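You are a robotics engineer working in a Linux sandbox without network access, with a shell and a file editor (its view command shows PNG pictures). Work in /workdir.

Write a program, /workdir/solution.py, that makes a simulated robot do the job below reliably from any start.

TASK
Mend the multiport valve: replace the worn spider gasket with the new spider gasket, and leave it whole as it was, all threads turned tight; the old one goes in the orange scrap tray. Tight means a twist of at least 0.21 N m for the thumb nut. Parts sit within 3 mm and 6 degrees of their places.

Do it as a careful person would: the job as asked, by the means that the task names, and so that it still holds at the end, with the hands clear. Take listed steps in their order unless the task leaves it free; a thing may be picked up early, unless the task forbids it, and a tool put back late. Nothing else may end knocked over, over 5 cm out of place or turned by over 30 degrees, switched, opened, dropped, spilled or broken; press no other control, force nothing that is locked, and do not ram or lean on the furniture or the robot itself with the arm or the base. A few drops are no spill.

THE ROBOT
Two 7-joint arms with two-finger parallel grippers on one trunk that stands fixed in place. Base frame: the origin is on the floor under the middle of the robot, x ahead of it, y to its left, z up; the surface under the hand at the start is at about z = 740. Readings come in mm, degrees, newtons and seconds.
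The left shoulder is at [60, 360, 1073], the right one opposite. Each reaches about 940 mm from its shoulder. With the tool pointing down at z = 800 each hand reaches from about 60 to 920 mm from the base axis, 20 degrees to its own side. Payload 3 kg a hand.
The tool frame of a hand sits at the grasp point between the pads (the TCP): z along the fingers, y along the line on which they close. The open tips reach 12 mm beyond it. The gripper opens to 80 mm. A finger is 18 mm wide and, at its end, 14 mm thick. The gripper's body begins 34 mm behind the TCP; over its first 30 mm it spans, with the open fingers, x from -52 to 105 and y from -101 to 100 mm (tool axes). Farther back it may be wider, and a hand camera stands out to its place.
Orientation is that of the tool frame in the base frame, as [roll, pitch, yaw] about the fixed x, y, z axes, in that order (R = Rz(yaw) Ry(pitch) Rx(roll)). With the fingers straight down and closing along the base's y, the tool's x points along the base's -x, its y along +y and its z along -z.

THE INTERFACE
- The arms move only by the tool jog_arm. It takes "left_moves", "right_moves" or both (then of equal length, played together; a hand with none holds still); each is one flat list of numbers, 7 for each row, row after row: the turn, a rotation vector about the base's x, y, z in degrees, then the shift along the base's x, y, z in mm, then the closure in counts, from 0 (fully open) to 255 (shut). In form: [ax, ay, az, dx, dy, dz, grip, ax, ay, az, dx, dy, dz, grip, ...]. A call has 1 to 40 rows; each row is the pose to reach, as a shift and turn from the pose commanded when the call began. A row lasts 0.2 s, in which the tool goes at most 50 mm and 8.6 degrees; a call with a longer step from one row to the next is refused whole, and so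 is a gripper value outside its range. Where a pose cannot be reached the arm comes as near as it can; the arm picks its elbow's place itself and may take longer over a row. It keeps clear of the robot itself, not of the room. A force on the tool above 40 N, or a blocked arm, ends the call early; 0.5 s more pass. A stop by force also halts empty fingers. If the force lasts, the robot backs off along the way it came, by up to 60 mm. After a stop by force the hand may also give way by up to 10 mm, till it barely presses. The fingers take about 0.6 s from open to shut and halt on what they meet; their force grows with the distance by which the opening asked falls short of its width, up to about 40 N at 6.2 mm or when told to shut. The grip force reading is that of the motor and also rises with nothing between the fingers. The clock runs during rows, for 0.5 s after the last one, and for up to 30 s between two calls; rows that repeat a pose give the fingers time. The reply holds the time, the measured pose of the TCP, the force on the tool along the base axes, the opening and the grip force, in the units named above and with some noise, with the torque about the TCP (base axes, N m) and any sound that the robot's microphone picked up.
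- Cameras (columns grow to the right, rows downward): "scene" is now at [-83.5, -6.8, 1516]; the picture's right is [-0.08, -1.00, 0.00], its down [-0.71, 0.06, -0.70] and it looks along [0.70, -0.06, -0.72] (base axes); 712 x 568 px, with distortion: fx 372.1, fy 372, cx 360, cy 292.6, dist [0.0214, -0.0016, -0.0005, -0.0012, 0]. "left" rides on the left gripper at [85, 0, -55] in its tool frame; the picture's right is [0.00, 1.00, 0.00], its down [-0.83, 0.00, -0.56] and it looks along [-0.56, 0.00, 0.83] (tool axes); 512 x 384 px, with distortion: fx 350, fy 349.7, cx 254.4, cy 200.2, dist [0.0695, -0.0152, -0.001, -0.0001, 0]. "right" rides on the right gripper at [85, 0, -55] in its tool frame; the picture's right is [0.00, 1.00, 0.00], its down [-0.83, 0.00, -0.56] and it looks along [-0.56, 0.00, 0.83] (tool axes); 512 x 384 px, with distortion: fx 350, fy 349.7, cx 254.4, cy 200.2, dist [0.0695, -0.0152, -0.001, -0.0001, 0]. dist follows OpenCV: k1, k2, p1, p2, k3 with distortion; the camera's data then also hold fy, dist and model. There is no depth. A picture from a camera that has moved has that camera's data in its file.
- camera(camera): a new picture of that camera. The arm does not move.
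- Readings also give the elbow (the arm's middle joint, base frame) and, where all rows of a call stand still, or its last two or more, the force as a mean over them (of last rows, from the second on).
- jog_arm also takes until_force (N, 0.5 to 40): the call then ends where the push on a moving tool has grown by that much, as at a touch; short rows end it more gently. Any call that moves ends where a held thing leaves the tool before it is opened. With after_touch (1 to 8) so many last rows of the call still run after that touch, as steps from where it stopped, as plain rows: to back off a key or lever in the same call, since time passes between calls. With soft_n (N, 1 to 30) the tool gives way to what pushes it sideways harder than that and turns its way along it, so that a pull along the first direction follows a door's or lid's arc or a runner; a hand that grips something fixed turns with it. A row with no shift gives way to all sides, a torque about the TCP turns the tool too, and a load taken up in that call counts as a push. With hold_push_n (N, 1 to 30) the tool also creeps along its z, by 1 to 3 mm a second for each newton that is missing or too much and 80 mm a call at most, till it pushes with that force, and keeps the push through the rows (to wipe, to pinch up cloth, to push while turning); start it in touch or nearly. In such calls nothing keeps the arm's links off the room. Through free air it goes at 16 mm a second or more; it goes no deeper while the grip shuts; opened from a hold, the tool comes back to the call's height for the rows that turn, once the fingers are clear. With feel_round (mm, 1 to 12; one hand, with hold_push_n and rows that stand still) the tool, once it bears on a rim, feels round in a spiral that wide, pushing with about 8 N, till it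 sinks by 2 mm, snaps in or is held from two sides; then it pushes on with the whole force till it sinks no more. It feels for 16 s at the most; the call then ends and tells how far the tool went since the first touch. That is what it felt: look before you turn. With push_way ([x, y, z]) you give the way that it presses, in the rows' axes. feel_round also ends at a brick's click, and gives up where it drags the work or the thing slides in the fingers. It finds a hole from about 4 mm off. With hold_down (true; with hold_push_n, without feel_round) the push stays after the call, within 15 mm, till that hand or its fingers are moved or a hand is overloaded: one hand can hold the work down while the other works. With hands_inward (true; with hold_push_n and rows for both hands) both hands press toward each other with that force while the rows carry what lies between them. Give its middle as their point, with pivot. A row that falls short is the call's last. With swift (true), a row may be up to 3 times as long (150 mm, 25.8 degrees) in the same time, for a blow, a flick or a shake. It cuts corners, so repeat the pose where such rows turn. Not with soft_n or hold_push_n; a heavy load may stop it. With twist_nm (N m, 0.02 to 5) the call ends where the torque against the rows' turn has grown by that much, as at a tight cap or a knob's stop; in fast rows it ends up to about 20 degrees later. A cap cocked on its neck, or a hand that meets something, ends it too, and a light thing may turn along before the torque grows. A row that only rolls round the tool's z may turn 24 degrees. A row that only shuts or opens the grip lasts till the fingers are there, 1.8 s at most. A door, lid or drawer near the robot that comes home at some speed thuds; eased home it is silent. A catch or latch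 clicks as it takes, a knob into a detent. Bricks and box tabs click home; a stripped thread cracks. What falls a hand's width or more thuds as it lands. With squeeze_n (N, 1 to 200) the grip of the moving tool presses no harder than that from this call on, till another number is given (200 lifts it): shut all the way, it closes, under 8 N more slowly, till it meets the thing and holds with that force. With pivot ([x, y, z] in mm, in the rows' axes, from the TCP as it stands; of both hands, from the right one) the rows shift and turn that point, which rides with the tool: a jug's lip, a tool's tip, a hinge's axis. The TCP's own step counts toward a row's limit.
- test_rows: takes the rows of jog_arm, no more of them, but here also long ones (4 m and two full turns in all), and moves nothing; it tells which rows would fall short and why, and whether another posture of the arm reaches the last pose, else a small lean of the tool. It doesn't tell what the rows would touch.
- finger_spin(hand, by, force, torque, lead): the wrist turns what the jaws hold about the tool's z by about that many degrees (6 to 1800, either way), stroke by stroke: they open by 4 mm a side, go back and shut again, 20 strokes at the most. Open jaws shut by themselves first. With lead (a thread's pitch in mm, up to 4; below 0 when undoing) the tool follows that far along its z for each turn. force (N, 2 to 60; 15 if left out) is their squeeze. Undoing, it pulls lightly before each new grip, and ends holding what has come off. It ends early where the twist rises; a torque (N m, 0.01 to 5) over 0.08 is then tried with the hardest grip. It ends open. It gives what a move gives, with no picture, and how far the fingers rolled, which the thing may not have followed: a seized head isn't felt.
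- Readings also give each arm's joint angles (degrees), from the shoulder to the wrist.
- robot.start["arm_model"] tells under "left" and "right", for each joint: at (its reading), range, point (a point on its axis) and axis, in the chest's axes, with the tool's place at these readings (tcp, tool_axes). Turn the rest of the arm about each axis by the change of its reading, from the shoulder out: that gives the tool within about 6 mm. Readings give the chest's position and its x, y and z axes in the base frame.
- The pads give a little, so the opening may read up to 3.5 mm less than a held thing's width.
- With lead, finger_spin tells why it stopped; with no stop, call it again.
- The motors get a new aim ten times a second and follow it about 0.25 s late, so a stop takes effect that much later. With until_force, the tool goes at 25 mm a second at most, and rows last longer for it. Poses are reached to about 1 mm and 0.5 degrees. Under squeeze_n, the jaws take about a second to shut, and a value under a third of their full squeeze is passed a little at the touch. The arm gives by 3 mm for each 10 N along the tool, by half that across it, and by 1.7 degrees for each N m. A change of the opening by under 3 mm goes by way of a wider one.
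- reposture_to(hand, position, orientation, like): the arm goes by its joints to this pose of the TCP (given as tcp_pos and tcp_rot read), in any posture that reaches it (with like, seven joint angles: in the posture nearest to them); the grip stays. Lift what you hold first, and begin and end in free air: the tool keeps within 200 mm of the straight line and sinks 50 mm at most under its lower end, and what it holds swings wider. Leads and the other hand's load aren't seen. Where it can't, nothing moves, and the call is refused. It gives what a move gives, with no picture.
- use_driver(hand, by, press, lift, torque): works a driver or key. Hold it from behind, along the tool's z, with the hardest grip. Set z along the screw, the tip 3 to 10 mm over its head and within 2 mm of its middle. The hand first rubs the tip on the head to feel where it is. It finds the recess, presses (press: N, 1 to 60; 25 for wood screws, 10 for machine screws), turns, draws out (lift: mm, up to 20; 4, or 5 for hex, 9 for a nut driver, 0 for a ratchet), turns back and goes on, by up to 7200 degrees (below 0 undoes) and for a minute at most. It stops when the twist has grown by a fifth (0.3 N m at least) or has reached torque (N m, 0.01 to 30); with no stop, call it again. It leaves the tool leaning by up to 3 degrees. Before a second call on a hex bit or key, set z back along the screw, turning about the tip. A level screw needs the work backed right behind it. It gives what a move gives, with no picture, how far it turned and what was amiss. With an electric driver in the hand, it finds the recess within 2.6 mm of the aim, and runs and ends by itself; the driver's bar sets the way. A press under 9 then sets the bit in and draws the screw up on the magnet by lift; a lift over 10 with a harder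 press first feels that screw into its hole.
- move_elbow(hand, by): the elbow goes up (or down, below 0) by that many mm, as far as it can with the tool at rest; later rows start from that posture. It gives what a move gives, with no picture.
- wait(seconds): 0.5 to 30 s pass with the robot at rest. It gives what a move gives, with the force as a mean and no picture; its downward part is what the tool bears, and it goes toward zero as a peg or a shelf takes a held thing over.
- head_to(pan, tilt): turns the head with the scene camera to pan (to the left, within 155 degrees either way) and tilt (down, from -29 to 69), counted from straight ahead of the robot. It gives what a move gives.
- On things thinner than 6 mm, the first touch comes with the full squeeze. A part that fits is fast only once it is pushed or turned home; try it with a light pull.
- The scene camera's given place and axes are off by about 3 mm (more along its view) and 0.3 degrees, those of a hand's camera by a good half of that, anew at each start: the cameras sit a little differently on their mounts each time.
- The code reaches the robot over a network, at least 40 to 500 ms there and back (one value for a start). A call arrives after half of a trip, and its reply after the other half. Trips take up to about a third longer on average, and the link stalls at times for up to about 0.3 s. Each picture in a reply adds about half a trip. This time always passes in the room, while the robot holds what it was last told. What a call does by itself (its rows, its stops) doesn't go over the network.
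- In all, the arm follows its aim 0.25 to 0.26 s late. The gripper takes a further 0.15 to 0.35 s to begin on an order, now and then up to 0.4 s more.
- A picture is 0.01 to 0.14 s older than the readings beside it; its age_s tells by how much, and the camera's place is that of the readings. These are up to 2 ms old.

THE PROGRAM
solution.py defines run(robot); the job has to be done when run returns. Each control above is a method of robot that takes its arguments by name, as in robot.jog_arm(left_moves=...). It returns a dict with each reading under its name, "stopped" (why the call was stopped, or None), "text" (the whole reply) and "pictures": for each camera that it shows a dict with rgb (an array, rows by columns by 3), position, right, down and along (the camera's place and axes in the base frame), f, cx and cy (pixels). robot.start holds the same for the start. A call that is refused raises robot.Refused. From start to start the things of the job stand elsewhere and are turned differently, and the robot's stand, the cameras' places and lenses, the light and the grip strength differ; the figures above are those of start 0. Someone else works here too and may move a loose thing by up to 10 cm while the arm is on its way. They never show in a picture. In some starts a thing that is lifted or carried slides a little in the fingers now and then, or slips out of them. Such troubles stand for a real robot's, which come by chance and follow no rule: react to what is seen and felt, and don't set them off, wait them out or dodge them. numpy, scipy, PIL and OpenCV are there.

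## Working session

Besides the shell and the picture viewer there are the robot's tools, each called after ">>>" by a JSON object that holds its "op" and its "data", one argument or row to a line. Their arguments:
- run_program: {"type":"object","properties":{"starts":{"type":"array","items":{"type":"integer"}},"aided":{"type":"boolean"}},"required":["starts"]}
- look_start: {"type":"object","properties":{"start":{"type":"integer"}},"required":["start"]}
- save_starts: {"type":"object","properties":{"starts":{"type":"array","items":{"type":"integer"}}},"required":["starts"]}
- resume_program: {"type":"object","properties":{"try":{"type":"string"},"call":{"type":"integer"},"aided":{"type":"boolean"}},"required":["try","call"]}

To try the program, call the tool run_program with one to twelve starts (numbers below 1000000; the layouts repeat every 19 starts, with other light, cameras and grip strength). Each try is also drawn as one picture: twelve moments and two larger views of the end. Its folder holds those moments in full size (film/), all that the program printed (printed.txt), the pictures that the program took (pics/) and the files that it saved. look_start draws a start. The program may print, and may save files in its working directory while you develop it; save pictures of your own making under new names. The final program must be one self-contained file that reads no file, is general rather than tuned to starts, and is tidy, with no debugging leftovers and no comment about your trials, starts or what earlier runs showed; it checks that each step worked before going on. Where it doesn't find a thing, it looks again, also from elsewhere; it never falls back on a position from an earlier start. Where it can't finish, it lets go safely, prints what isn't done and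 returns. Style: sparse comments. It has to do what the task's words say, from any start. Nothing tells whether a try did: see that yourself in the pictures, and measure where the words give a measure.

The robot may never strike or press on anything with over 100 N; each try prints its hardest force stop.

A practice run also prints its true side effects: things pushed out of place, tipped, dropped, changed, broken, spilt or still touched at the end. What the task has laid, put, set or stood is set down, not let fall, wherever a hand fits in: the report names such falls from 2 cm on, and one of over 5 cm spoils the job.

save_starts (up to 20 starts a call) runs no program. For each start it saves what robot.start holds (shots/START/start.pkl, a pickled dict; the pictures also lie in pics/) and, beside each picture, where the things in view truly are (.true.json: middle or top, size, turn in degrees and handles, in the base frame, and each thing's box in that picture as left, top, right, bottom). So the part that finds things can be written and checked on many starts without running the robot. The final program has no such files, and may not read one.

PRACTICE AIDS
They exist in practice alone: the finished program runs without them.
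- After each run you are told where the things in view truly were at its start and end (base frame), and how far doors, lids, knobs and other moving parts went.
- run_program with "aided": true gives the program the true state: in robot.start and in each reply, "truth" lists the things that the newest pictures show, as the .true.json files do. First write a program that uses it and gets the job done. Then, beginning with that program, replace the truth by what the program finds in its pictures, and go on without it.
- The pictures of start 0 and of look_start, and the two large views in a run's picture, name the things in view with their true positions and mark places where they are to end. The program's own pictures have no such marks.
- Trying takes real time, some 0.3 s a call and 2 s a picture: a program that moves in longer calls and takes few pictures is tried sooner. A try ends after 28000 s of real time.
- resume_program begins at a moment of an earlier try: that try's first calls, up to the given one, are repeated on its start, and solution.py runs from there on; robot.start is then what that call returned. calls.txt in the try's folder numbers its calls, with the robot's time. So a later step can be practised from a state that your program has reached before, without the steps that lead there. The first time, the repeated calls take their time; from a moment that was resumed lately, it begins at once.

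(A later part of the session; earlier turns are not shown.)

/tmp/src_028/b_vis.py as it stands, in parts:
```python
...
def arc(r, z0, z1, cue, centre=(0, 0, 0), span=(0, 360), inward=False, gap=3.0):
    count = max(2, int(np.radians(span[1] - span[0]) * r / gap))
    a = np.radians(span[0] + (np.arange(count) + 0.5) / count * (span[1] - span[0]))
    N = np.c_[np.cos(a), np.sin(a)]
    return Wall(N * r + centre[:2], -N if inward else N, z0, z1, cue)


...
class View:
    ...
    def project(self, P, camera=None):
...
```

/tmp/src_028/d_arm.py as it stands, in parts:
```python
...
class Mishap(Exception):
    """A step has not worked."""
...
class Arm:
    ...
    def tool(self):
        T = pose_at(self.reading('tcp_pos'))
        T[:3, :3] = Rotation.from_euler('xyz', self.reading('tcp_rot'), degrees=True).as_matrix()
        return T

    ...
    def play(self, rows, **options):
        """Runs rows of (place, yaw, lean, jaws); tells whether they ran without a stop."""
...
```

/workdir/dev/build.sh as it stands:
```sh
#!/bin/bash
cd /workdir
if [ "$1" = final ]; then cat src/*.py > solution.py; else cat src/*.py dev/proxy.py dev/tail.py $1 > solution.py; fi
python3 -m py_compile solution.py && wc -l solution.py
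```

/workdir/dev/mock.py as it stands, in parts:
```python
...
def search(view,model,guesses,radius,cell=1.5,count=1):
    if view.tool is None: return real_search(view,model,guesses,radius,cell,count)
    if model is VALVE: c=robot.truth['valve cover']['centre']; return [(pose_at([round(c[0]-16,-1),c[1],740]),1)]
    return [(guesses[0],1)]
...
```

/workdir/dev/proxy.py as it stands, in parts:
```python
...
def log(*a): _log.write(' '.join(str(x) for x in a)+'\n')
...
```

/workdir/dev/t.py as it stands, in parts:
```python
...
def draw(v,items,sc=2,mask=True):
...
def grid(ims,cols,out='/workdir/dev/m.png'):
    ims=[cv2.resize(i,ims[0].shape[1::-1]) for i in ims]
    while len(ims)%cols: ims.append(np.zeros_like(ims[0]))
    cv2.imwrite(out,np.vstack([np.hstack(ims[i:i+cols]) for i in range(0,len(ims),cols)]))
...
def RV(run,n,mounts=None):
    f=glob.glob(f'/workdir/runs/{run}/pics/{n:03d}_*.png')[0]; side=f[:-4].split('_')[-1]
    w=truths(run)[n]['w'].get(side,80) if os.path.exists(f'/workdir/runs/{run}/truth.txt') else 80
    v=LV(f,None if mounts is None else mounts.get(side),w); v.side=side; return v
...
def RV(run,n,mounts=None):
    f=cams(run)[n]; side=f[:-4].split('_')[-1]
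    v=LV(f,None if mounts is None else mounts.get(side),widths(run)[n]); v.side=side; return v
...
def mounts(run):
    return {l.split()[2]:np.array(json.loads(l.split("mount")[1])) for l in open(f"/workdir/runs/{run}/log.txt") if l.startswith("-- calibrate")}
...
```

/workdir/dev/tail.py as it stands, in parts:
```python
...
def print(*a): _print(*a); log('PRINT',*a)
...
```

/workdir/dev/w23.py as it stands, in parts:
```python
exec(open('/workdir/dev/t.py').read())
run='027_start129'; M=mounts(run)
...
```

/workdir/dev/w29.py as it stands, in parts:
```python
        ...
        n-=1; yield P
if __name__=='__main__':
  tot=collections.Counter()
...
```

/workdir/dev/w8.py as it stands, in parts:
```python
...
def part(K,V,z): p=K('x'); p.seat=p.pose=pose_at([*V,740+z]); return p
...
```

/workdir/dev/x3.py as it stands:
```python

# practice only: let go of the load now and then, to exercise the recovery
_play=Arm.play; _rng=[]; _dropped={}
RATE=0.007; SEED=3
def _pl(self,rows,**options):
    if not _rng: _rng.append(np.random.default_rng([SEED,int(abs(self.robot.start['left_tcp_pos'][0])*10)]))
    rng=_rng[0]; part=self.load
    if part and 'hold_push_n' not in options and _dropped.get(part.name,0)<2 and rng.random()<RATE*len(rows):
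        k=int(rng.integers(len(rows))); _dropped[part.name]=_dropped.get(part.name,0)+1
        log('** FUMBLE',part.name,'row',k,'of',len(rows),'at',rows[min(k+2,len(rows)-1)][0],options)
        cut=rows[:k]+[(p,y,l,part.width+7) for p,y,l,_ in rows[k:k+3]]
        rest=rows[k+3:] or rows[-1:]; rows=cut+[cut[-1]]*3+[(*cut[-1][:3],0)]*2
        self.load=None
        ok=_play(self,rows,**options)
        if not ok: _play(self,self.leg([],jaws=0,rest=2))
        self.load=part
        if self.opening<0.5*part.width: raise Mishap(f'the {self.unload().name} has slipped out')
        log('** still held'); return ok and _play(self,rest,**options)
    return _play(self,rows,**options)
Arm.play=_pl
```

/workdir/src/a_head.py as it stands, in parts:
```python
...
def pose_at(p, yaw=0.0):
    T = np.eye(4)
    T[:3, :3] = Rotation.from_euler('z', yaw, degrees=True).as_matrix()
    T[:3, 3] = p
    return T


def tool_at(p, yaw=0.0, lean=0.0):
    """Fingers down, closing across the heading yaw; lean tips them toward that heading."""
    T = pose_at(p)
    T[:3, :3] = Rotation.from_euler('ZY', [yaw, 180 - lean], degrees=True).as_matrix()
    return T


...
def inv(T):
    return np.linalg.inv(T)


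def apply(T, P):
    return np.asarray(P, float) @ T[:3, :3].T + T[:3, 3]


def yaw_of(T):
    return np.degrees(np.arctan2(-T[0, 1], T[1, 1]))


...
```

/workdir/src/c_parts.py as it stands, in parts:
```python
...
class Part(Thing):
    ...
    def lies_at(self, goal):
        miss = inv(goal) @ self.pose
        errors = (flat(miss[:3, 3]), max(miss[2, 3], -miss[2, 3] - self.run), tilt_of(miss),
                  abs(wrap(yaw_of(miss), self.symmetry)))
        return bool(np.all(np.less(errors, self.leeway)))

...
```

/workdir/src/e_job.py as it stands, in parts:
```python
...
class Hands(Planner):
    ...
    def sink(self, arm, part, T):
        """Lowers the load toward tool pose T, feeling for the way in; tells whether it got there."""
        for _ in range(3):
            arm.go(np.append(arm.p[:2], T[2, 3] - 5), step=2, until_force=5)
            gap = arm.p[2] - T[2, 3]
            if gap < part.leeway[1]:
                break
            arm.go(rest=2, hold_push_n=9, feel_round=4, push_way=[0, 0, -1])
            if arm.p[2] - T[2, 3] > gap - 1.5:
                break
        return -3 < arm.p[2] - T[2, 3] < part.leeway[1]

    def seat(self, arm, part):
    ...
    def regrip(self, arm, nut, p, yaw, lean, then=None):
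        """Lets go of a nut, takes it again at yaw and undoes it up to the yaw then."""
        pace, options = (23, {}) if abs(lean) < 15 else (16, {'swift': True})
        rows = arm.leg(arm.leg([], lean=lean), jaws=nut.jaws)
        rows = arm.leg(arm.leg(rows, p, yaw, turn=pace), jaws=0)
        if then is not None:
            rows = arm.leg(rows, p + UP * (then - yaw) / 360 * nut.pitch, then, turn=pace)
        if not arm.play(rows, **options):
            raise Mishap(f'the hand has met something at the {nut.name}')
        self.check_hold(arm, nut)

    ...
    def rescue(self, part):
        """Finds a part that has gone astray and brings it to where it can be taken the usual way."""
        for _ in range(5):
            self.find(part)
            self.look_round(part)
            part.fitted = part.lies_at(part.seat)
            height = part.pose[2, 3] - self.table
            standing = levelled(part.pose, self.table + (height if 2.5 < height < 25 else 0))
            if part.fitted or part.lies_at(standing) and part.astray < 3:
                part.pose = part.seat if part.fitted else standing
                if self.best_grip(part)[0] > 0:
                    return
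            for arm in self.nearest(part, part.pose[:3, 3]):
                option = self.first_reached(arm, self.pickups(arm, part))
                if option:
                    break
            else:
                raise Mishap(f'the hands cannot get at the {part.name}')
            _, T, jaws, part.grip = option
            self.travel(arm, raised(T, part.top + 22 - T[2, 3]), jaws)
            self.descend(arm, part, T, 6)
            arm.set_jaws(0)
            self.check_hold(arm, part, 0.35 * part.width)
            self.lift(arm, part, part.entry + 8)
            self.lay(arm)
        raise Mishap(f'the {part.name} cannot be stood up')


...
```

View /workdir/runs/029_start404/film.png

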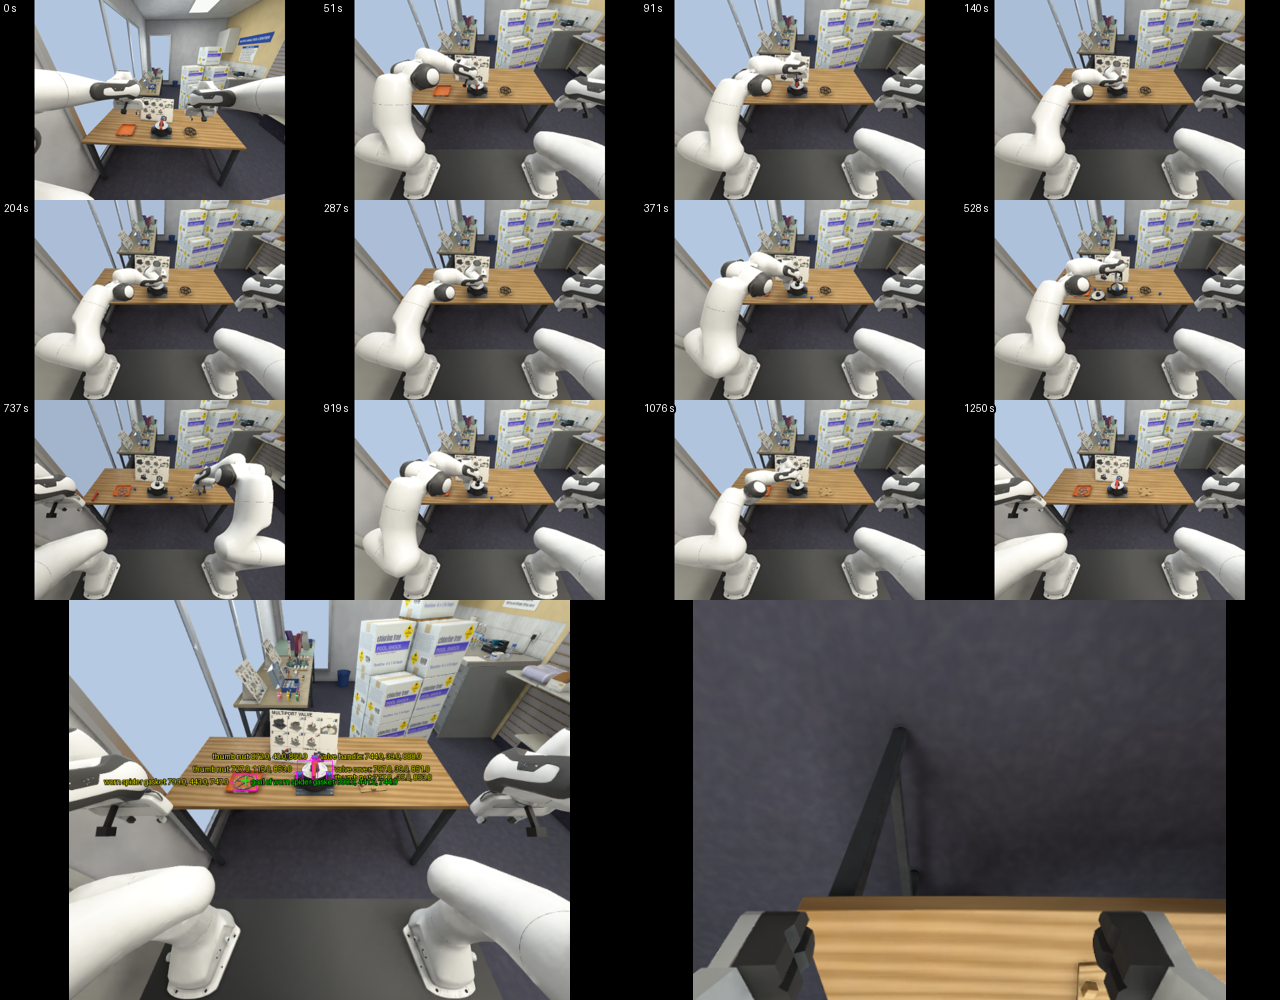

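```bash
cd /workdir && python3 - <<'E'
def sub(f,a,b):
    s=open(f).read(); assert s.count(a)==1,(f,a,s.count(a)); open(f,'w').write(s.replace(a,b))
e='/workdir/src/e_job.py'
sub(e,"""        if not arm.play(rows, **options):
            raise Mishap(f'the hand has met something at the {nut.name}')
""","""        if not arm.play(rows, **options) and abs(arm.yaw - yaw) > 3:
            raise Mishap(f'the hand has met something at the {nut.name}')
""")
sub(e,"""            part.fitted = part.lies_at(part.seat)
            height = part.pose[2, 3] - self.table
""","""            seated, height = pose_at(part.seat[:3, 3], yaw_of(part.pose)), part.pose[2, 3] - self.table
            part.fitted = part.lies_at(seated)
""")
sub(e,"part.pose = part.seat if part.fitted else standing","part.pose = seated if part.fitted else standing")
E
grep -n "def rescue" -A28 src/e_job.py; grep -h "regard thumb nut . slide \[-[345]" -B3 -A3 runs/029_*/log.txt | cut -c1-200; grep -h "regard handle slide \[-[345]" -B3  runs/029_*/log.txt | cut -c1-200
```

```text
602:    def rescue(self, part):
603-        """Finds a part that has gone astray and brings it to where it can be taken the usual way."""
604-        for _ in range(5):
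605-            self.find(part)
606-            self.look_round(part)
607-            seated, height = pose_at(part.seat[:3, 3], yaw_of(part.pose)), part.pose[2, 3] - self.table
608-            part.fitted = part.lies_at(seated)
609-            standing = levelled(part.pose, self.table + (height if 2.5 < height < 25 else 0))
610-            if part.fitted or part.lies_at(standing) and part.astray < 3:
611-                part.pose = seated if part.fitted else standing
612-                if self.best_grip(part)[0] > 0:
613-                    return
614-            for arm in self.nearest(part, part.pose[:3, 3]):
615-                option = self.first_reached(arm, self.pickups(arm, part))
616-                if option:
617-                    break
618-            else:
619-                raise Mishap(f'the hands cannot get at the {part.name}')
620-            _, T, jaws, part.grip = option
621-            self.travel(arm, raised(T, part.top + 22 - T[2, 3]), jaws)
622-            self.descend(arm, part, T, 6)
623-            arm.set_jaws(0)
624-            self.check_hold(arm, part, 0.35 * part.width)
625-            self.lift(arm, part, part.entry + 8)
626-            self.lay(arm)
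627-        raise Mishap(f'the {part.name} cannot be stood up')
628-
629-
630-# ---------------------------------------------------------------- the job
#316 983.1 jog right_m=40 p[778.5 -90.1 939.8] r[-179.9 -13.6 29.9] F[-0.3 0.0 -0.5] Mz0.0 w28.4 g34.7 j7 -165.4
#317 987.3 jog right_m=17 p[873.3 -111.5 897.1] r[180.0 -30.1 30.1] F[1.0 -0.4 -0.4] Mz0.01 w28.4 g35.2 j7 -172.1
#318 987.3 cam camera=right
-- regard thumb nut 1 slide [-5.17 -0.23  0.21] [-0.   -0.17  0.  ] q [0.42 0.12 0.52 0.11 0.39 0.1  0.5  0.42] 
#319 990.0 jog right_m=5,until_f=6 p[877.3 -109.4 880.3] r[180.0 -30.1 30.1] F[-0.2 0.1 0.0] Mz-0.01 w28.4 g34.9 j7 -172.8
#320 991.2 jog right_m=2 p[876.1 -109.8 879.6] r[180.0 -30.1 30.1] F[0.0 0.1 -0.3] Mz0.0 w28.4 g34.5 j7 -172.5
#321 992.5 jog right_m=2 p[876.0 -108.2 879.7] r[180.0 -30.1 30.1] F[-0.9 0.3 -0.1] Mz-0.04 w28.4 g35.3 j7 -172.5
--
== seat thumb nut 3
#208 640.4 jog right_m=23 p[628.9 -236.1 895.8] r[179.9 0.3 -120.2] F[-0.7 0.4 -0.2] Mz0.0 w28.1 g42.4 j7 -35.7
#209 640.4 cam camera=right
-- regard thumb nut 3 slide [-3.89 -0.64 -0.86] [ 0.06  0.7  -0.  ] q [0.97 0.97 0.99 0.99 0.97 0.05 0.99 0.97] 
#210 642.8 jog right_m=6,until_f=6 p[626.0 -240.3 875.9] r[180.0 0.9 -120.2] F[-0.8 0.2 -0.7] Mz-0.01 w28.1 g42.5 j7 -35.2
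#211 643.8 jog right_m=2 p[625.0 -239.1 875.5] r[180.0 0.9 -120.2] F[-0.2 -0.1 -0.3] Mz-0.01 w28.1 g41.9 j7 -35.1
#212 644.9 jog right_m=2 p[624.7 -239.9 876.8] r[179.9 0.3 -120.2] F[-0.1 0.4 0.0] Mz0.01 w28.1 g42.1 j7 -34.9
== set_down
#34 93.3 jog right_m=31 p[828.2 -330.9 778.2] r[180.0 -0.1 -135.1] F[0.7 0.1 -1.1] Mz0.0 w25.5 g42.0 j7 -37.0
#35 93.3 cam camera=right
-- regard handle slide [-3.24  0.28  1.11] [-0.    1.17 -0.24] q [1. 1. 1. 1. 1. 1. 1. 1.] 
--
#33 99.4 jog left_mo=40 p[750.0 708.5 780.5] r[179.6 0.5 179.9] F[-0.9 0.2 -0.3] Mz0.0 w25.6 g38.0 j7 -23.4
#34 100.5 jog left_mo=2 p[749.9 708.9 780.1] r[179.6 0.5 179.9] F[0.8 0.3 -1.0] Mz0.02 w25.6 g38.1 j7 -23.3
#35 100.5 cam camera=left
-- regard handle slide [-3.35 -0.23  2.06] [-0.    0.36 -0.19] q [1.   1.   1.   1.   1.   1.   1.   0.97] 
--
#34 105.8 jog left_mo=40 p[699.2 709.5 797.1] r[-179.9 0.2 -179.7] F[-0.3 -0.4 0.5] Mz0.02 w25.4 g43.7 j7 -22.5
#35 107.4 jog left_mo=4 p[697.5 710.9 777.4] r[-179.9 0.2 179.8] F[0.0 -0.9 -0.3] Mz0.02 w25.4 g44.0 j7 -23.0
#36 107.4 cam camera=left
-- regard handle slide [-4.01 -0.16  0.91] [-0.02  0.5  -0.14] q [1.   0.74 1.   1.   1.   1.   1.   0.98] 
--
== set_down
#33 99.3 jog right_m=39 p[739.4 -721.9 780.7] r[-179.8 0.4 -90.5] F[-0.5 -1.1 0.2] Mz0.01 w25.4 g42.1 j7 -110.2
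#34 99.3 cam camera=right
-- regard handle slide [-3.12 -0.59  2.07] [-0.02  1.76 -0.09] q [0.9  0.83 0.98 0.93 0.91 0.95 0.92 0.84] 
```

```bash
cd /workdir && grep -h "regard thumb nut . slide \[-[345]" -A14 runs/029_*/log.txt | cut -c1-170; for r in runs/02[6-9]_*; do grep -h "regard thumb" -B2 $r/log.txt | awk -v r=$r '/ -(29|30|31)\.[0-9] /{f=1} /regard/{if(f)print r,$0; f=0}' ; done | cut -c1-170
```

```text
-- regard thumb nut 1 slide [-5.17 -0.23  0.21] [-0.   -0.17  0.  ] q [0.42 0.12 0.52 0.11 0.39 0.1  0.5  0.42] 
#319 990.0 jog right_m=5,until_f=6 p[877.3 -109.4 880.3] r[180.0 -30.1 30.1] F[-0.2 0.1 0.0] Mz-0.01 w28.4 g34.9 j7 -172.8
#320 991.2 jog right_m=2 p[876.1 -109.8 879.6] r[180.0 -30.1 30.1] F[0.0 0.1 -0.3] Mz0.0 w28.4 g34.5 j7 -172.5
#321 992.5 jog right_m=2 p[876.0 -108.2 879.7] r[180.0 -30.1 30.1] F[-0.9 0.3 -0.1] Mz-0.04 w28.4 g35.3 j7 -172.5
#322 994.4 jog right_m=8,until_f=5 p[876.2 -108.2 873.2] r[180.0 -30.1 30.1] F[0.1 -0.2 -0.6] Mz0.01 w28.4 g35.3 j7 -172.6
     >> stopped in row 5 (right hand): the force on the tool changed by as much as was asked; the commanded pose now lies on the row's line, as far along as the tool got
-- sink thumb nut 1 True off [0.24 0.68 3.23]
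#323 996.3 jog right_m=2 p[876.1 -108.1 873.3] r[-179.7 -30.3 29.5] F[-0.8 0.1 -0.2] Mz-0.01 w40.2 g0.0 j7 -172.1
== screw thumb nut 1
#324 997.3 jog right_m=1 p[872.2 -111.5 868.0] r[-179.7 -30.3 29.6] F[-0.4 0.4 -0.5] Mz0.03 w40.2 g0.1 j7 -171.3
#325 999.6 jog right_m=5,swift=True p[871.9 -110.5 868.6] r[-179.9 -30.3 49.7] F[-0.4 1.4 2.5] Mz0.01 w28.9 g35.0 j7 -201.1
#326 1002.5 jog right_m=10,twist_n=0.36 p[871.9 -110.2 868.4] r[-179.9 -30.5 -28.6] F[-0.9 2.7 0.0] Mz0.03 w28.9 g34.9 j7 -104.4
#327 1005.7 jog right_m=8,swift=True p[871.9 -110.2 868.0] r[-179.7 -30.4 49.8] F[-2.1 0.7 -0.7] Mz0.0 w28.7 g35.0 j7 -202.1
#328 1008.5 jog right_m=10,twist_n=0.36 p[871.9 -110.0 867.8] r[-179.6 -30.5 -28.6] F[3.4 4.2 0.9] Mz-0.01 w28.7 g35.1 j7 -104.6
#329 1011.8 jog right_m=8,swift=True p[871.2 -111.2 868.1] r[-179.8 -30.4 49.7] F[-1.5 1.6 -0.1] Mz0.02 w28.4 g34.5 j7 -201.6
--
-- regard thumb nut 3 slide [-3.89 -0.64 -0.86] [ 0.06  0.7  -0.  ] q [0.97 0.97 0.99 0.99 0.97 0.05 0.99 0.97] 
#210 642.8 jog right_m=6,until_f=6 p[626.0 -240.3 875.9] r[180.0 0.9 -120.2] F[-0.8 0.2 -0.7] Mz-0.01 w28.1 g42.5 j7 -35.2
#211 643.8 jog right_m=2 p[625.0 -239.1 875.5] r[180.0 0.9 -120.2] F[-0.2 -0.1 -0.3] Mz-0.01 w28.1 g41.9 j7 -35.1
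#212 644.9 jog right_m=2 p[624.7 -239.9 876.8] r[179.9 0.3 -120.2] F[-0.1 0.4 0.0] Mz0.01 w28.1 g42.1 j7 -34.9
#213 646.4 jog right_m=8,until_f=5 p[624.0 -240.0 873.1] r[179.8 0.3 -120.2] F[-0.4 0.8 -0.3] Mz0.0 w28.1 g42.6 j7 -34.0
     >> stopped in row 4 (right hand): the force on the tool changed by as much as was asked; the commanded pose now lies on the row's line, as far along as the tool got
#214 650.6 jog right_m=3,hold_pu=9,feel_ro=4,push_wa=[0, 0, -1] p[625.8 -237.6 866.8] r[-179.9 0.5 -120.1] F[0.1 0.4 1.2] Mz-0.01 w28.1 g41.5 j7 -33.5
     >> the right tool went since the first touch: [1.8, 2.3, -6.3] | stopped in row 3 (right hand): it sank and bears again, or is held from two sides; the commanded pos
#215 651.8 jog right_m=3,until_f=5 p[625.8 -237.6 866.8] r[-179.9 0.6 -120.1] F[0.3 0.2 -0.6] Mz0.03 w28.1 g42.0 j7 -33.5
     >> stopped in row 2 (right hand): the force on the tool changed by as much as was asked; the commanded pose now lies on the row's line, as far along as the tool got
-- sink thumb nut 3 True off [1.13 1.85 0.52]
#216 653.2 jog right_m=2 p[625.9 -237.7 866.8] r[-179.9 0.5 -120.1] F[-0.8 0.6 -0.6] Mz0.0 w40.4 g0.1 j7 -33.5
== screw thumb nut 3
#217 654.2 jog right_m=1 p[626.9 -236.8 866.7] r[179.9 -0.1 -120.1] F[0.9 -0.6 0.3] Mz-0.01 w40.4 g0.1 j7 -33.1
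#218 657.7 jog right_m=10 p[627.1 -235.6 867.5] r[179.7 0.0 27.5] F[-1.1 0.9 0.9] Mz0.04 w28.3 g42.4 j7 -166.1
runs/026_start22 -- regard thumb nut 2 slide [0.21 0.5  1.11] [ 0.   -0.47  0.  ] q [0.56 0.54 0.54 0.54 0.58 0.54 0.62 0.62]  | est-true [ 0.07  1.24 -0.76] dyaw -12.3 t
runs/026_start24 -- regard thumb nut 1 slide [-1.88  0.06 -2.79] [-0.    0.37 -0.  ] q [0.67 0.61 0.6  0.6  0.61 0.   0.54 0.67]  | est-true [-0.94 -0.25 -1.35] dyaw 1.9 
runs/026_start24 -- regard thumb nut 2 slide [-1.75 -0.01 -1.57] [ 0.   -0.12  0.  ] q [0.52 0.48 0.48 0.04 0.52 0.07 0.48 0.58]  | est-true [-0.09  0.89  0.59] dyaw 12.2
runs/026_start24 -- regard thumb nut 1 slide [ 0.29  0.03 -0.05] [-0.    0.13 -0.  ] q [0.68 0.62 0.59 0.59 0.62 0.06 0.64 0.64]  | est-true [-0.49 -0.17  0.49] dyaw 1.8 
runs/027_start118 -- regard thumb nut 1 slide [-0.62 -0.31 -0.48] [-0. -0. -0.] q [0.65 0.62 0.56 0.56 0.67 0.   0.65 0.65] 
runs/027_start118 -- regard thumb nut 1 slide [ 1.45 -0.42  0.66] [-0.    0.38 -0.  ] q [0.64 0.71 0.54 0.5  0.71 0.06 0.62 0.52] 
runs/027_start121 -- regard thumb nut 1 slide [-0.13 -0.34 -1.1 ] [-0.    0.41 -0.  ] q [0.62 0.61 0.52 0.54 0.65 0.   0.62 0.6 ] 
runs/027_start121 -- regard thumb nut 1 slide [-0.08 -0.05 -0.3 ] [0.   0.11 0.  ] q [0.56 0.67 0.73 0.65 0.67 0.03 0.64 0.6 ] 
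runs/027_start126 -- regard thumb nut 1 slide [0.27 0.02 0.13] [0.   0.11 0.  ] q [0.64 0.62 0.68 0.64 0.62 0.   0.6  0.64] 
runs/027_start126 -- regard thumb nut 1 slide [1.28 0.11 0.11] [0.   0.54 0.  ] q [0.64 0.67 0.67 0.7  0.71 0.06 0.64 0.69] 
runs/028_start304 -- regard thumb nut 2 slide [0.09 0.43 5.46] [ 0.01 -2.02 -0.  ] q [0.94 0.94 0.28 0.93 0.2  0.93 0.93 0.94]  | est-true [-0.5   1.9   3.25] dyaw 12.3 t
runs/028_start306 -- regard thumb nut 1 slide [-1.56  0.36 -2.12] [-0.   0.2 -0. ] q [0.58 0.62 0.58 0.58 0.67 0.   0.58 0.56]  | est-true [-1.08  0.28  1.27] dyaw 4.0 tr
runs/028_start308 -- regard thumb nut 1 slide [-0.25 -0.33  0.93] [ 0.   -0.37  0.  ] q [0.65 0.62 0.56 0.56 0.52 0.52 0.58 0.62]  | est-true [-0.85  0.42 -1.03] dyaw -4.
runs/028_start308 -- regard thumb nut 2 slide [ 0.73 -0.57  1.12] [ 0.06 -0.36  0.  ] q [0.94 0.94 0.94 0.94 0.94 0.94 0.94 0.94]  | est-true [ 0.84 -0.46  0.68] dyaw -1.
runs/028_start309 -- regard thumb nut 1 slide [ 0.14  0.05 -0.04] [0.   0.08 0.  ] q [0.6  0.58 0.6  0.6  0.58 0.   0.52 0.64]  | est-true [-0.17 -0.33 -0.5 ] dyaw 13.1 t
runs/028_start309 -- regard thumb nut 1 slide [ 0.28  0.13 -0.21] [0.   0.27 0.  ] q [0.64 0.67 0.62 0.58 0.71 0.03 0.72 0.64]  | est-true [-0.33 -0.01 -0.08] dyaw -2.2 t
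runs/028_start311 -- regard thumb nut 1 slide [-0.71  0.12 -1.25] [0.   0.22 0.  ] q [0.64 0.62 0.65 0.65 0.67 0.   0.6  0.68]  | est-true [ 0.3  -0.7   1.22] dyaw 1.0 tr
runs/028_start316 -- regard thumb nut 1 slide [ 3.97 -0.01  3.94] [-0.   -0.01 -0.  ] q [0.5  0.48 0.56 0.63 0.67 0.67 0.52 0.52]  | est-true [ 5.09  0.4  19.97] dyaw 1.9
runs/028_start317 -- regard thumb nut 1 slide [-0.96 -0.31 -0.57] [-0.   -0.13 -0.  ] q [0.68 0.58 0.69 0.67 0.62 0.   0.65 0.62]  | est-true [-1.26  0.83 -0.18] dyaw 2.6
runs/028_start317 -- regard thumb nut 1 slide [-0.51 -0.16 -0.46] [-0.  0. -0.] q [0.64 0.62 0.58 0.59 0.65 0.13 0.68 0.58]  | est-true [-0.59 -0.82  0.14] dyaw -6.1 true
runs/029_start403 -- regard thumb nut 1 slide [-0.36  0.04 -0.72] [0.  0.2 0. ] q [0.67 0.65 0.68 0.68 0.65 0.   0.62 0.64] 
runs/029_start403 -- regard thumb nut 1 slide [-0.2  -0.   -0.34] [0.   0.01 0.  ] q [0.64 0.68 0.7  0.7  0.68 0.1  0.72 0.68] 
runs/029_start404 -- regard thumb nut 1 slide [-0.1  -0.21 -0.86] [0.   0.28 0.  ] q [0.64 0.62 0.64 0.6  0.62 0.   0.58 0.64] 
runs/029_start404 -- regard thumb nut 1 slide [-1.15 -0.1  -1.61] [0.   0.12 0.  ] q [0.52 0.2  0.48 0.17 0.57 0.12 0.6  0.44] 
runs/029_start404 -- regard thumb nut 1 slide [-1.04  0.05 -2.3 ] [ 0.    0.45 -0.  ] q [0.56 0.52 0.52 0.52 0.52 0.17 0.58 0.56] 
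runs/029_start406 -- regard thumb nut 1 slide [ 0.49 -0.16  0.06] [0.  0.2 0. ] q [0.67 0.62 0.52 0.52 0.61 0.   0.62 0.52] 
runs/029_start406 -- regard thumb nut 1 slide [ 0.73 -0.19 -0.1 ] [-0.    0.33 -0.  ] q [0.68 0.57 0.58 0.54 0.57 0.   0.64 0.6 ] 
runs/029_start411 -- regard thumb nut 1 slide [-1.55  0.46 -1.98] [0.   0.29 0.  ] q [0.64 0.58 0.54 0.54 0.58 0.   0.62 0.48] 
runs/029_start411 -- regard thumb nut 1 slide [-0.43  0.41  0.28] [-0.   -0.18 -0.  ] q [0.54 0.62 0.59 0.56 0.62 0.52 0.65 0.65] 
runs/029_start412 -- regard thumb nut 1 slide [-2.22 -0.26 -1.32] [ 0.   -0.39  0.  ] q [0.5  0.54 0.48 0.5  0.54 0.   0.38 0.52] 
runs/029_start412 -- regard thumb nut 1 slide [-5.17 -0.23  0.21] [-0.   -0.17  0.  ] q [0.42 0.12 0.52 0.11 0.39 0.1  0.5  0.42] 
runs/029_start414 -- regard thumb nut 1 slide [-1.77  0.3  -0.41] [-0.   -0.56 -0.  ] q [0.54 0.42 0.54 0.5  0.38 0.   0.38 0.54] 
runs/029_start414 -- regard thumb nut 1 slide [-1.23  0.25 -0.54] [ 0.   -0.36  0.  ] q [0.52 0.38 0.54 0.58 0.46 0.   0.33 0.52] 
```

```bash
cd /workdir && cat dev/t.py | head -60; ls runs/029_start412/pics | head -60 | tr '\n' ' '
```

```text
import sys,json,glob,os
sys.path.insert(0,'/workdir/dev')
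import numpy as np
np.set_printoptions(precision=2,suppress=True,linewidth=200)
for f in sorted(glob.glob('/workdir/src/[a-c]_*.py')): exec(open(f).read())
CAM=np.eye(4); CAM[:3,:3]=np.array([[0,1,0],[-0.8273,0,-0.5618],[-0.5618,0,0.8273]]).T; CAM[:3,3]=[85,0,-55]
def LV(f,mount=None,opening=80):
    c=json.load(open(f.replace('.png','.json'))); c['rgb']=cv2.imread(f)[:,:,::-1].copy()
    mount=np.zeros(6) if mount is None else mount
    v=View(c,mount)
    if 'scene' not in f: v=View(c,mount,v.given@inv(CAM),opening)
    v.raw=c['rgb']; v.name=f
    return v
def show(T): return f'{T[:3,3]} yaw {yaw_of(T):.2f} tilt {tilt_of(T):.2f}'
def draw(v,items,sc=2,mask=True):
    im=cv2.resize(v.raw[:,:,::-1],None,fx=sc,fy=sc,interpolation=cv2.INTER_CUBIC)
    if mask:
        cs,_=cv2.findContours(cv2.resize(v.clear,None,fx=sc,fy=sc,interpolation=0),cv2.RETR_LIST,cv2.CHAIN_APPROX_NONE); cv2.drawContours(im,cs,-1,(255,0,255),1)
    for model,T in items:
        for s in model:
            P=s.outline(apply(inv(T),v.camera[:3,3]))[:,:3]
            for u in v.project(apply(T,P)):
                cv2.circle(im,tuple(np.round(((u+.5)*sc-.5)*16).astype(int).tolist()),18,(0,255,0),-1,cv2.LINE_AA,4)
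    return im if 'scene' in v.name else im[::-1,::-1].copy()
def grid(ims,cols,out='/workdir/dev/m.png'):
    ims=[cv2.resize(i,ims[0].shape[1::-1]) for i in ims]
    while len(ims)%cols: ims.append(np.zeros_like(ims[0]))
    cv2.imwrite(out,np.vstack([np.hstack(ims[i:i+cols]) for i in range(0,len(ims),cols)]))
def top(v,c,half,s=4,gain=1,gridstep=10):
    g=(np.arange(int(2*half*s))+.5)/s-half
    Y,X=np.meshgrid(-g,-g)
    uv=v.project(np.c_[X.ravel()+c[0],Y.ravel()+c[1],np.full(X.size,c[2])]).reshape(X.shape+(2,)).astype(np.float32)
    im=cv2.remap(v.raw[:,:,::-1],uv[...,0],uv[...,1],cv2.INTER_CUBIC)
    im=(im.astype(np.float32)*gain).clip(0,255).astype(np.uint8)
    if gridstep:
        for a in range(-int(half//gridstep)*gridstep,int(half)+1,gridstep):
            for b in range(-int(half//gridstep)*gridstep,int(half)+1,gridstep):
                cv2.circle(im,(int((half-b)*s),int((half-a)*s)),2 if a==0 or b==0 else 1,(0,255,255),-1)
    return im
import re
def truths(run):
    return {j['n']:j for j in map(json.loads,open(f'/workdir/runs/{run}/truth.txt'))}
def RV(run,n,mounts=None):
    f=glob.glob(f'/workdir/runs/{run}/pics/{n:03d}_*.png')[0]; side=f[:-4].split('_')[-1]
    w=truths(run)[n]['w'].get(side,80) if os.path.exists(f'/workdir/runs/{run}/truth.txt') else 80
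    v=LV(f,None if mounts is None else mounts.get(side),w); v.side=side; return v
import functools
@functools.lru_cache(None)
def cams(run):
    ns=[int(l.split()[0]) for l in open(f'/workdir/runs/{run}/calls.txt') if l.split()[-1]=='camera']
    fs=sorted([f for f in glob.glob(f'/workdir/runs/{run}/pics/*.png') if not os.path.basename(f).startswith('000')],key=lambda f:int(os.path.basename(f).split('_')[0]))
    assert len(ns)==len(fs),(len(ns),len(fs))
    return dict(zip(ns,fs))
@functools.lru_cache(None)
def widths(run):
    w={'left':80,'right':80}; out={}
    for l in open(f'/workdir/runs/{run}/log.txt'):
        m=re.match(r'#(\d+) \S+ jog (left|right).* w([\d.-]+) g',l)
        if m: w[m[2]]=float(m[3])
        m=re.match(r'#(\d+) \S+ cam camera=(\w+)',l)
000_left.json 000_left.png 000_right.json 000_right.png 000_scene.json 000_scene.png 005_scene.json 005_scene.png 008_right.json 008_right.png 010_right.json 010_right.png 013_right.json 013_right.png 015_right.json 015_right.png 018_right.json 018_right.png 026_left.json 026_left.png 029_left.json 029_left.png 031_left.json 031_left.png 035_right.json 035_right.png 046_right.json 046_right.png 104_right.json 104_right.png 132_left.json 132_left.png 158_right.json 158_right.png 170_right.json 170_right.png 181_right.json 181_right.png 188_left.json 188_left.png 197_left.json 197_left.png 202_left.json 202_left.png 204_left.json 204_left.png 207_right.json 207_right.png 209_right.json 209_right.png 217_right.json 217_right.png 223_right.json 223_right.png 225_right.json 225_right.png 228_right.json 228_right.png 230_right.json 230_right.png 
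```

```bash
cd /workdir && tail -12 dev/t.py; cat > dev/w32.py <<'E'
exec(open('/workdir/dev/t.py').read())
def cases():
    for d in sorted(glob.glob('/workdir/runs/02[6-9]_*')+glob.glob('/workdir/runs/03*_*')):
        L=open(d+'/log.txt').read().split('\n')
        for i,l in enumerate(L):
            if l.startswith('-- regard thumb') and re.search(r' r\[\S+ -(29|30|31)\.\d ',L[i-2]):
                yield d.split('/')[-1],int(L[i-1].split()[0][1:]),l
if __name__=='__main__':
    C=list(cases()); pick=[c for c in C if c[0] in('029_start412','029_start414','029_start403','028_start316','029_start404')]
    ims=[]
    for run,n,l in pick:
        v=RV(run,n,mounts(run)); T=v.tool@inv(tool_at((0,0,24),0,-30))
        im=draw(v,[([arc(14.6,20.7,33.8,'blue',gap=3)],T)],sc=3); u=v.project(apply(T,[(0,0,24)]))[0]*3
        x,y=int(im.shape[1]-u[0]),int(im.shape[0]-u[1]); im=cv2.copyMakeBorder(im,200,200,200,200,0)[y+20:y+380,x+20:x+380].copy()
        cv2.putText(im,f'{run[-3:]} {n}',(5,20),0,.6,(255,255,255),2); ims.append(im)
    grid(ims,4); print(len(ims))
E
python3 dev/w32.py
```

```text
    im=(cv2.remap(v.raw[:,:,::-1],uv[...,0],uv[...,1],cv2.INTER_CUBIC).astype(np.float32)*gain).clip(0,255).astype(np.uint8)
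    for a in range(-int(half//gridstep)*gridstep,int(half)+1,gridstep):
        for b in range(-int(half//gridstep)*gridstep,int(half)+1,gridstep):
            cv2.circle(im,(int((half-b)*s),int((half-a)*s)),2 if a==0 or b==0 else 1,(0,255,255),-1)
    return im
def mounts(run):
    return {l.split()[2]:np.array(json.loads(l.split("mount")[1])) for l in open(f"/workdir/runs/{run}/log.txt") if l.startswith("-- calibrate")}
OFF={'handle':(-36,0,12),'cover':(16,0,23.5),'rotor':(0,0,42),'nut':(0,0,17),'worn':(0,0,3.5),'new':(0,0,3.5)}
def tpose(run,n,key,near=None):
    c=[o for o in truths(run)[n]['truth'] if key in o['name'] and 'centre' in o]
    if near is not None: c.sort(key=lambda o:np.linalg.norm(np.array(o['centre'])-near))
    o=c[0]; return pose_at(o['centre'],o['yaw']+90)@pose_at(-np.array(OFF[key],float))
10
```

View /workdir/dev/m.png

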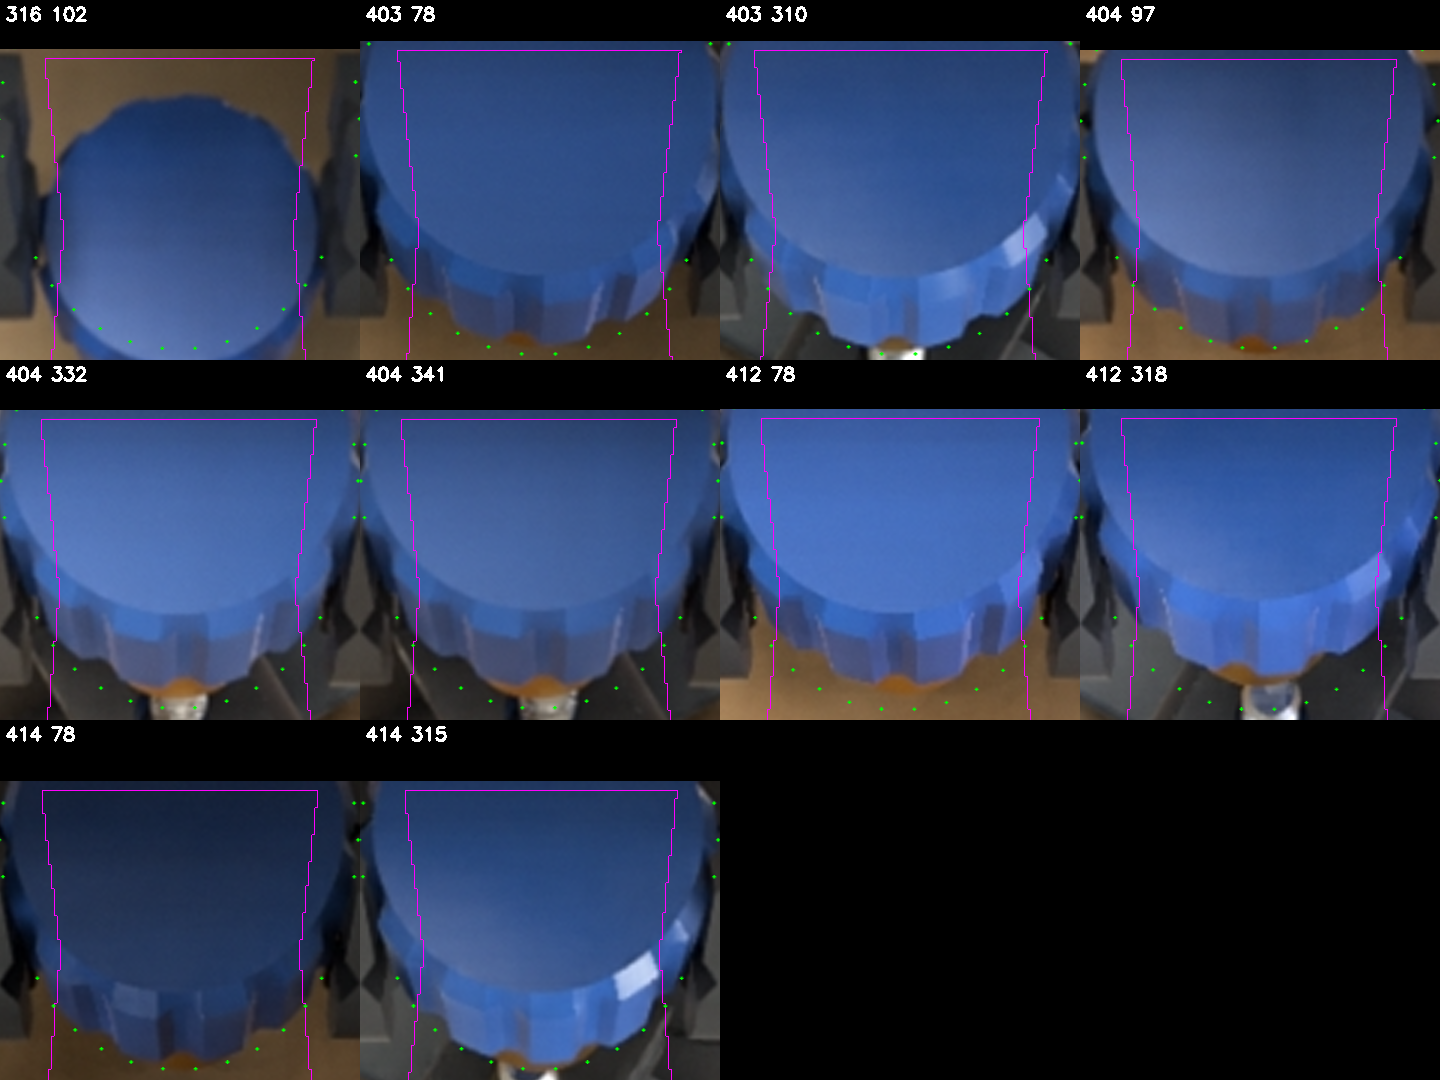

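```bash
cd /workdir && cat > dev/w33.py <<'E'
import re,glob,sys,numpy as np,collections
D=collections.defaultdict(list)
for f in sorted(sum([glob.glob(f'/workdir/runs/{a}_*/log.txt') for a in sys.argv[1:]],[])):
    L=open(f).read().split('\n')
    for i,l in enumerate(L):
        if l.startswith('-- sink'):
            z=float(re.search(r'\[(.*?)\]',l).group(1).split()[2]); j=i-1
            while not L[j].startswith('#'): j-=1
            felt=any('feel_ro' in x for x in L[i-5:i]); lean=bool(re.search(r' r\[\S+ -(29|30|31)\.\d ',L[j]))
            D[l.split()[2]+('L' if lean else '')+('-felt' if felt else '')+('' if 'True' in l else ' FAIL')].append(z)
for k in sorted(D): print(k,len(D[k]),np.round(np.sort(D[k]),1).tolist())
E
python3 dev/w33.py 026 027 028 029
```

```text
cover 29 [-0.0, -0.0, 0.0, 0.1, 0.1, 0.2, 0.2, 0.2, 0.2, 0.2, 0.2, 0.2, 0.2, 0.3, 0.3, 0.4, 0.4, 0.4, 0.4, 0.4, 0.5, 0.5, 0.5, 0.6, 0.7, 0.7, 0.7, 0.8, 1.2]
cover-felt 5 [-0.5, -0.2, -0.0, 0.1, 0.1]
handle 12 [-0.2, -0.2, 0.0, 0.0, 0.0, 0.1, 0.2, 0.2, 0.4, 0.4, 0.6, 0.7]
handle-felt 19 [-0.2, -0.2, -0.1, 0.2, 0.2, 0.2, 0.3, 0.3, 0.3, 0.4, 0.4, 0.4, 0.4, 0.5, 0.5, 0.5, 0.5, 0.6, 0.9]
new 20 [-0.3, 0.2, 0.4, 0.5, 0.6, 0.6, 0.7, 0.7, 0.8, 0.8, 0.8, 0.8, 1.0, 1.1, 1.2, 1.3, 1.3, 1.4, 1.7, 1.8]
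new-felt 14 [-0.0, 0.1, 0.1, 0.1, 0.2, 0.4, 0.6, 0.6, 0.8, 0.8, 0.9, 0.9, 1.0, 1.3]
new-felt FAIL 1 [4.2]
rotor 26 [-0.0, 0.0, 0.1, 0.1, 0.1, 0.1, 0.2, 0.2, 0.2, 0.2, 0.2, 0.3, 0.3, 0.3, 0.3, 0.4, 0.4, 0.4, 0.4, 0.4, 0.4, 0.6, 0.6, 0.7, 0.7, 0.8]
rotor-felt 9 [-0.2, -0.2, -0.1, -0.1, -0.1, 0.1, 0.4, 0.6, 1.2]
thumb 74 [-0.6, -0.0, -0.0, 0.0, 0.1, 0.1, 0.1, 0.3, 0.3, 0.3, 0.4, 0.4, 0.4, 0.5, 0.5, 0.6, 0.6, 0.6, 0.6, 0.6, 0.6, 0.6, 0.6, 0.7, 0.8, 0.8, 0.8, 0.8, 0.8, 0.8, 0.9, 0.9, 0.9, 0.9, 0.9, 0.9, 1.0, 1.0, 1.0, 1.0, 1.0, 1.0, 1.1, 1.1, 1.1, 1.1, 1.1, 1.2, 1.2, 1.2, 1.2, 1.2, 1.2, 1.2, 1.3, 1.3, 1.3, 1.3, 1.3, 1.3, 1.4, 1.4, 1.5, 1.5, 1.5, 1.5, 1.6, 1.6, 1.7, 2.1, 2.1, 2.5, 2.6, 3.3]
thumb-felt 13 [-0.6, 0.2, 0.3, 0.3, 0.5, 0.5, 0.6, 0.6, 0.6, 0.6, 0.7, 0.7, 1.1]
thumb-felt FAIL 2 [3.7, 9.6]
thumbL 3 [-0.1, 1.4, 3.2]
thumbL-felt 10 [-1.2, 0.2, 0.6, 0.7, 0.7, 0.8, 0.8, 0.8, 1.1, 1.7]
thumbL-felt FAIL 1 [-1.9]
```

```bash
cd /workdir && python3 - <<'E'
def sub(f,a,b):
    s=open(f).read(); assert s.count(a)==1,(f,a,s.count(a)); open(f,'w').write(s.replace(a,b))
sub('/workdir/src/e_job.py',"            if gap < part.leeway[1]:\n","            if gap < 1.8:\n")
E
sed -i 's/RATE=0.007; SEED=3/RATE=0.007; SEED=5/' dev/x3.py; dev/build.sh dev/x3.py; python3 -c "print([(n,n%19) for n in range(494,514)])"
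```

```text
1614 solution.py
[(494, 0), (495, 1), (496, 2), (497, 3), (498, 4), (499, 5), (500, 6), (501, 7), (502, 8), (503, 9), (504, 10), (505, 11), (506, 12), (507, 13), (508, 14), (509, 15), (510, 16), (511, 17), (512, 18), (513, 0)]
```

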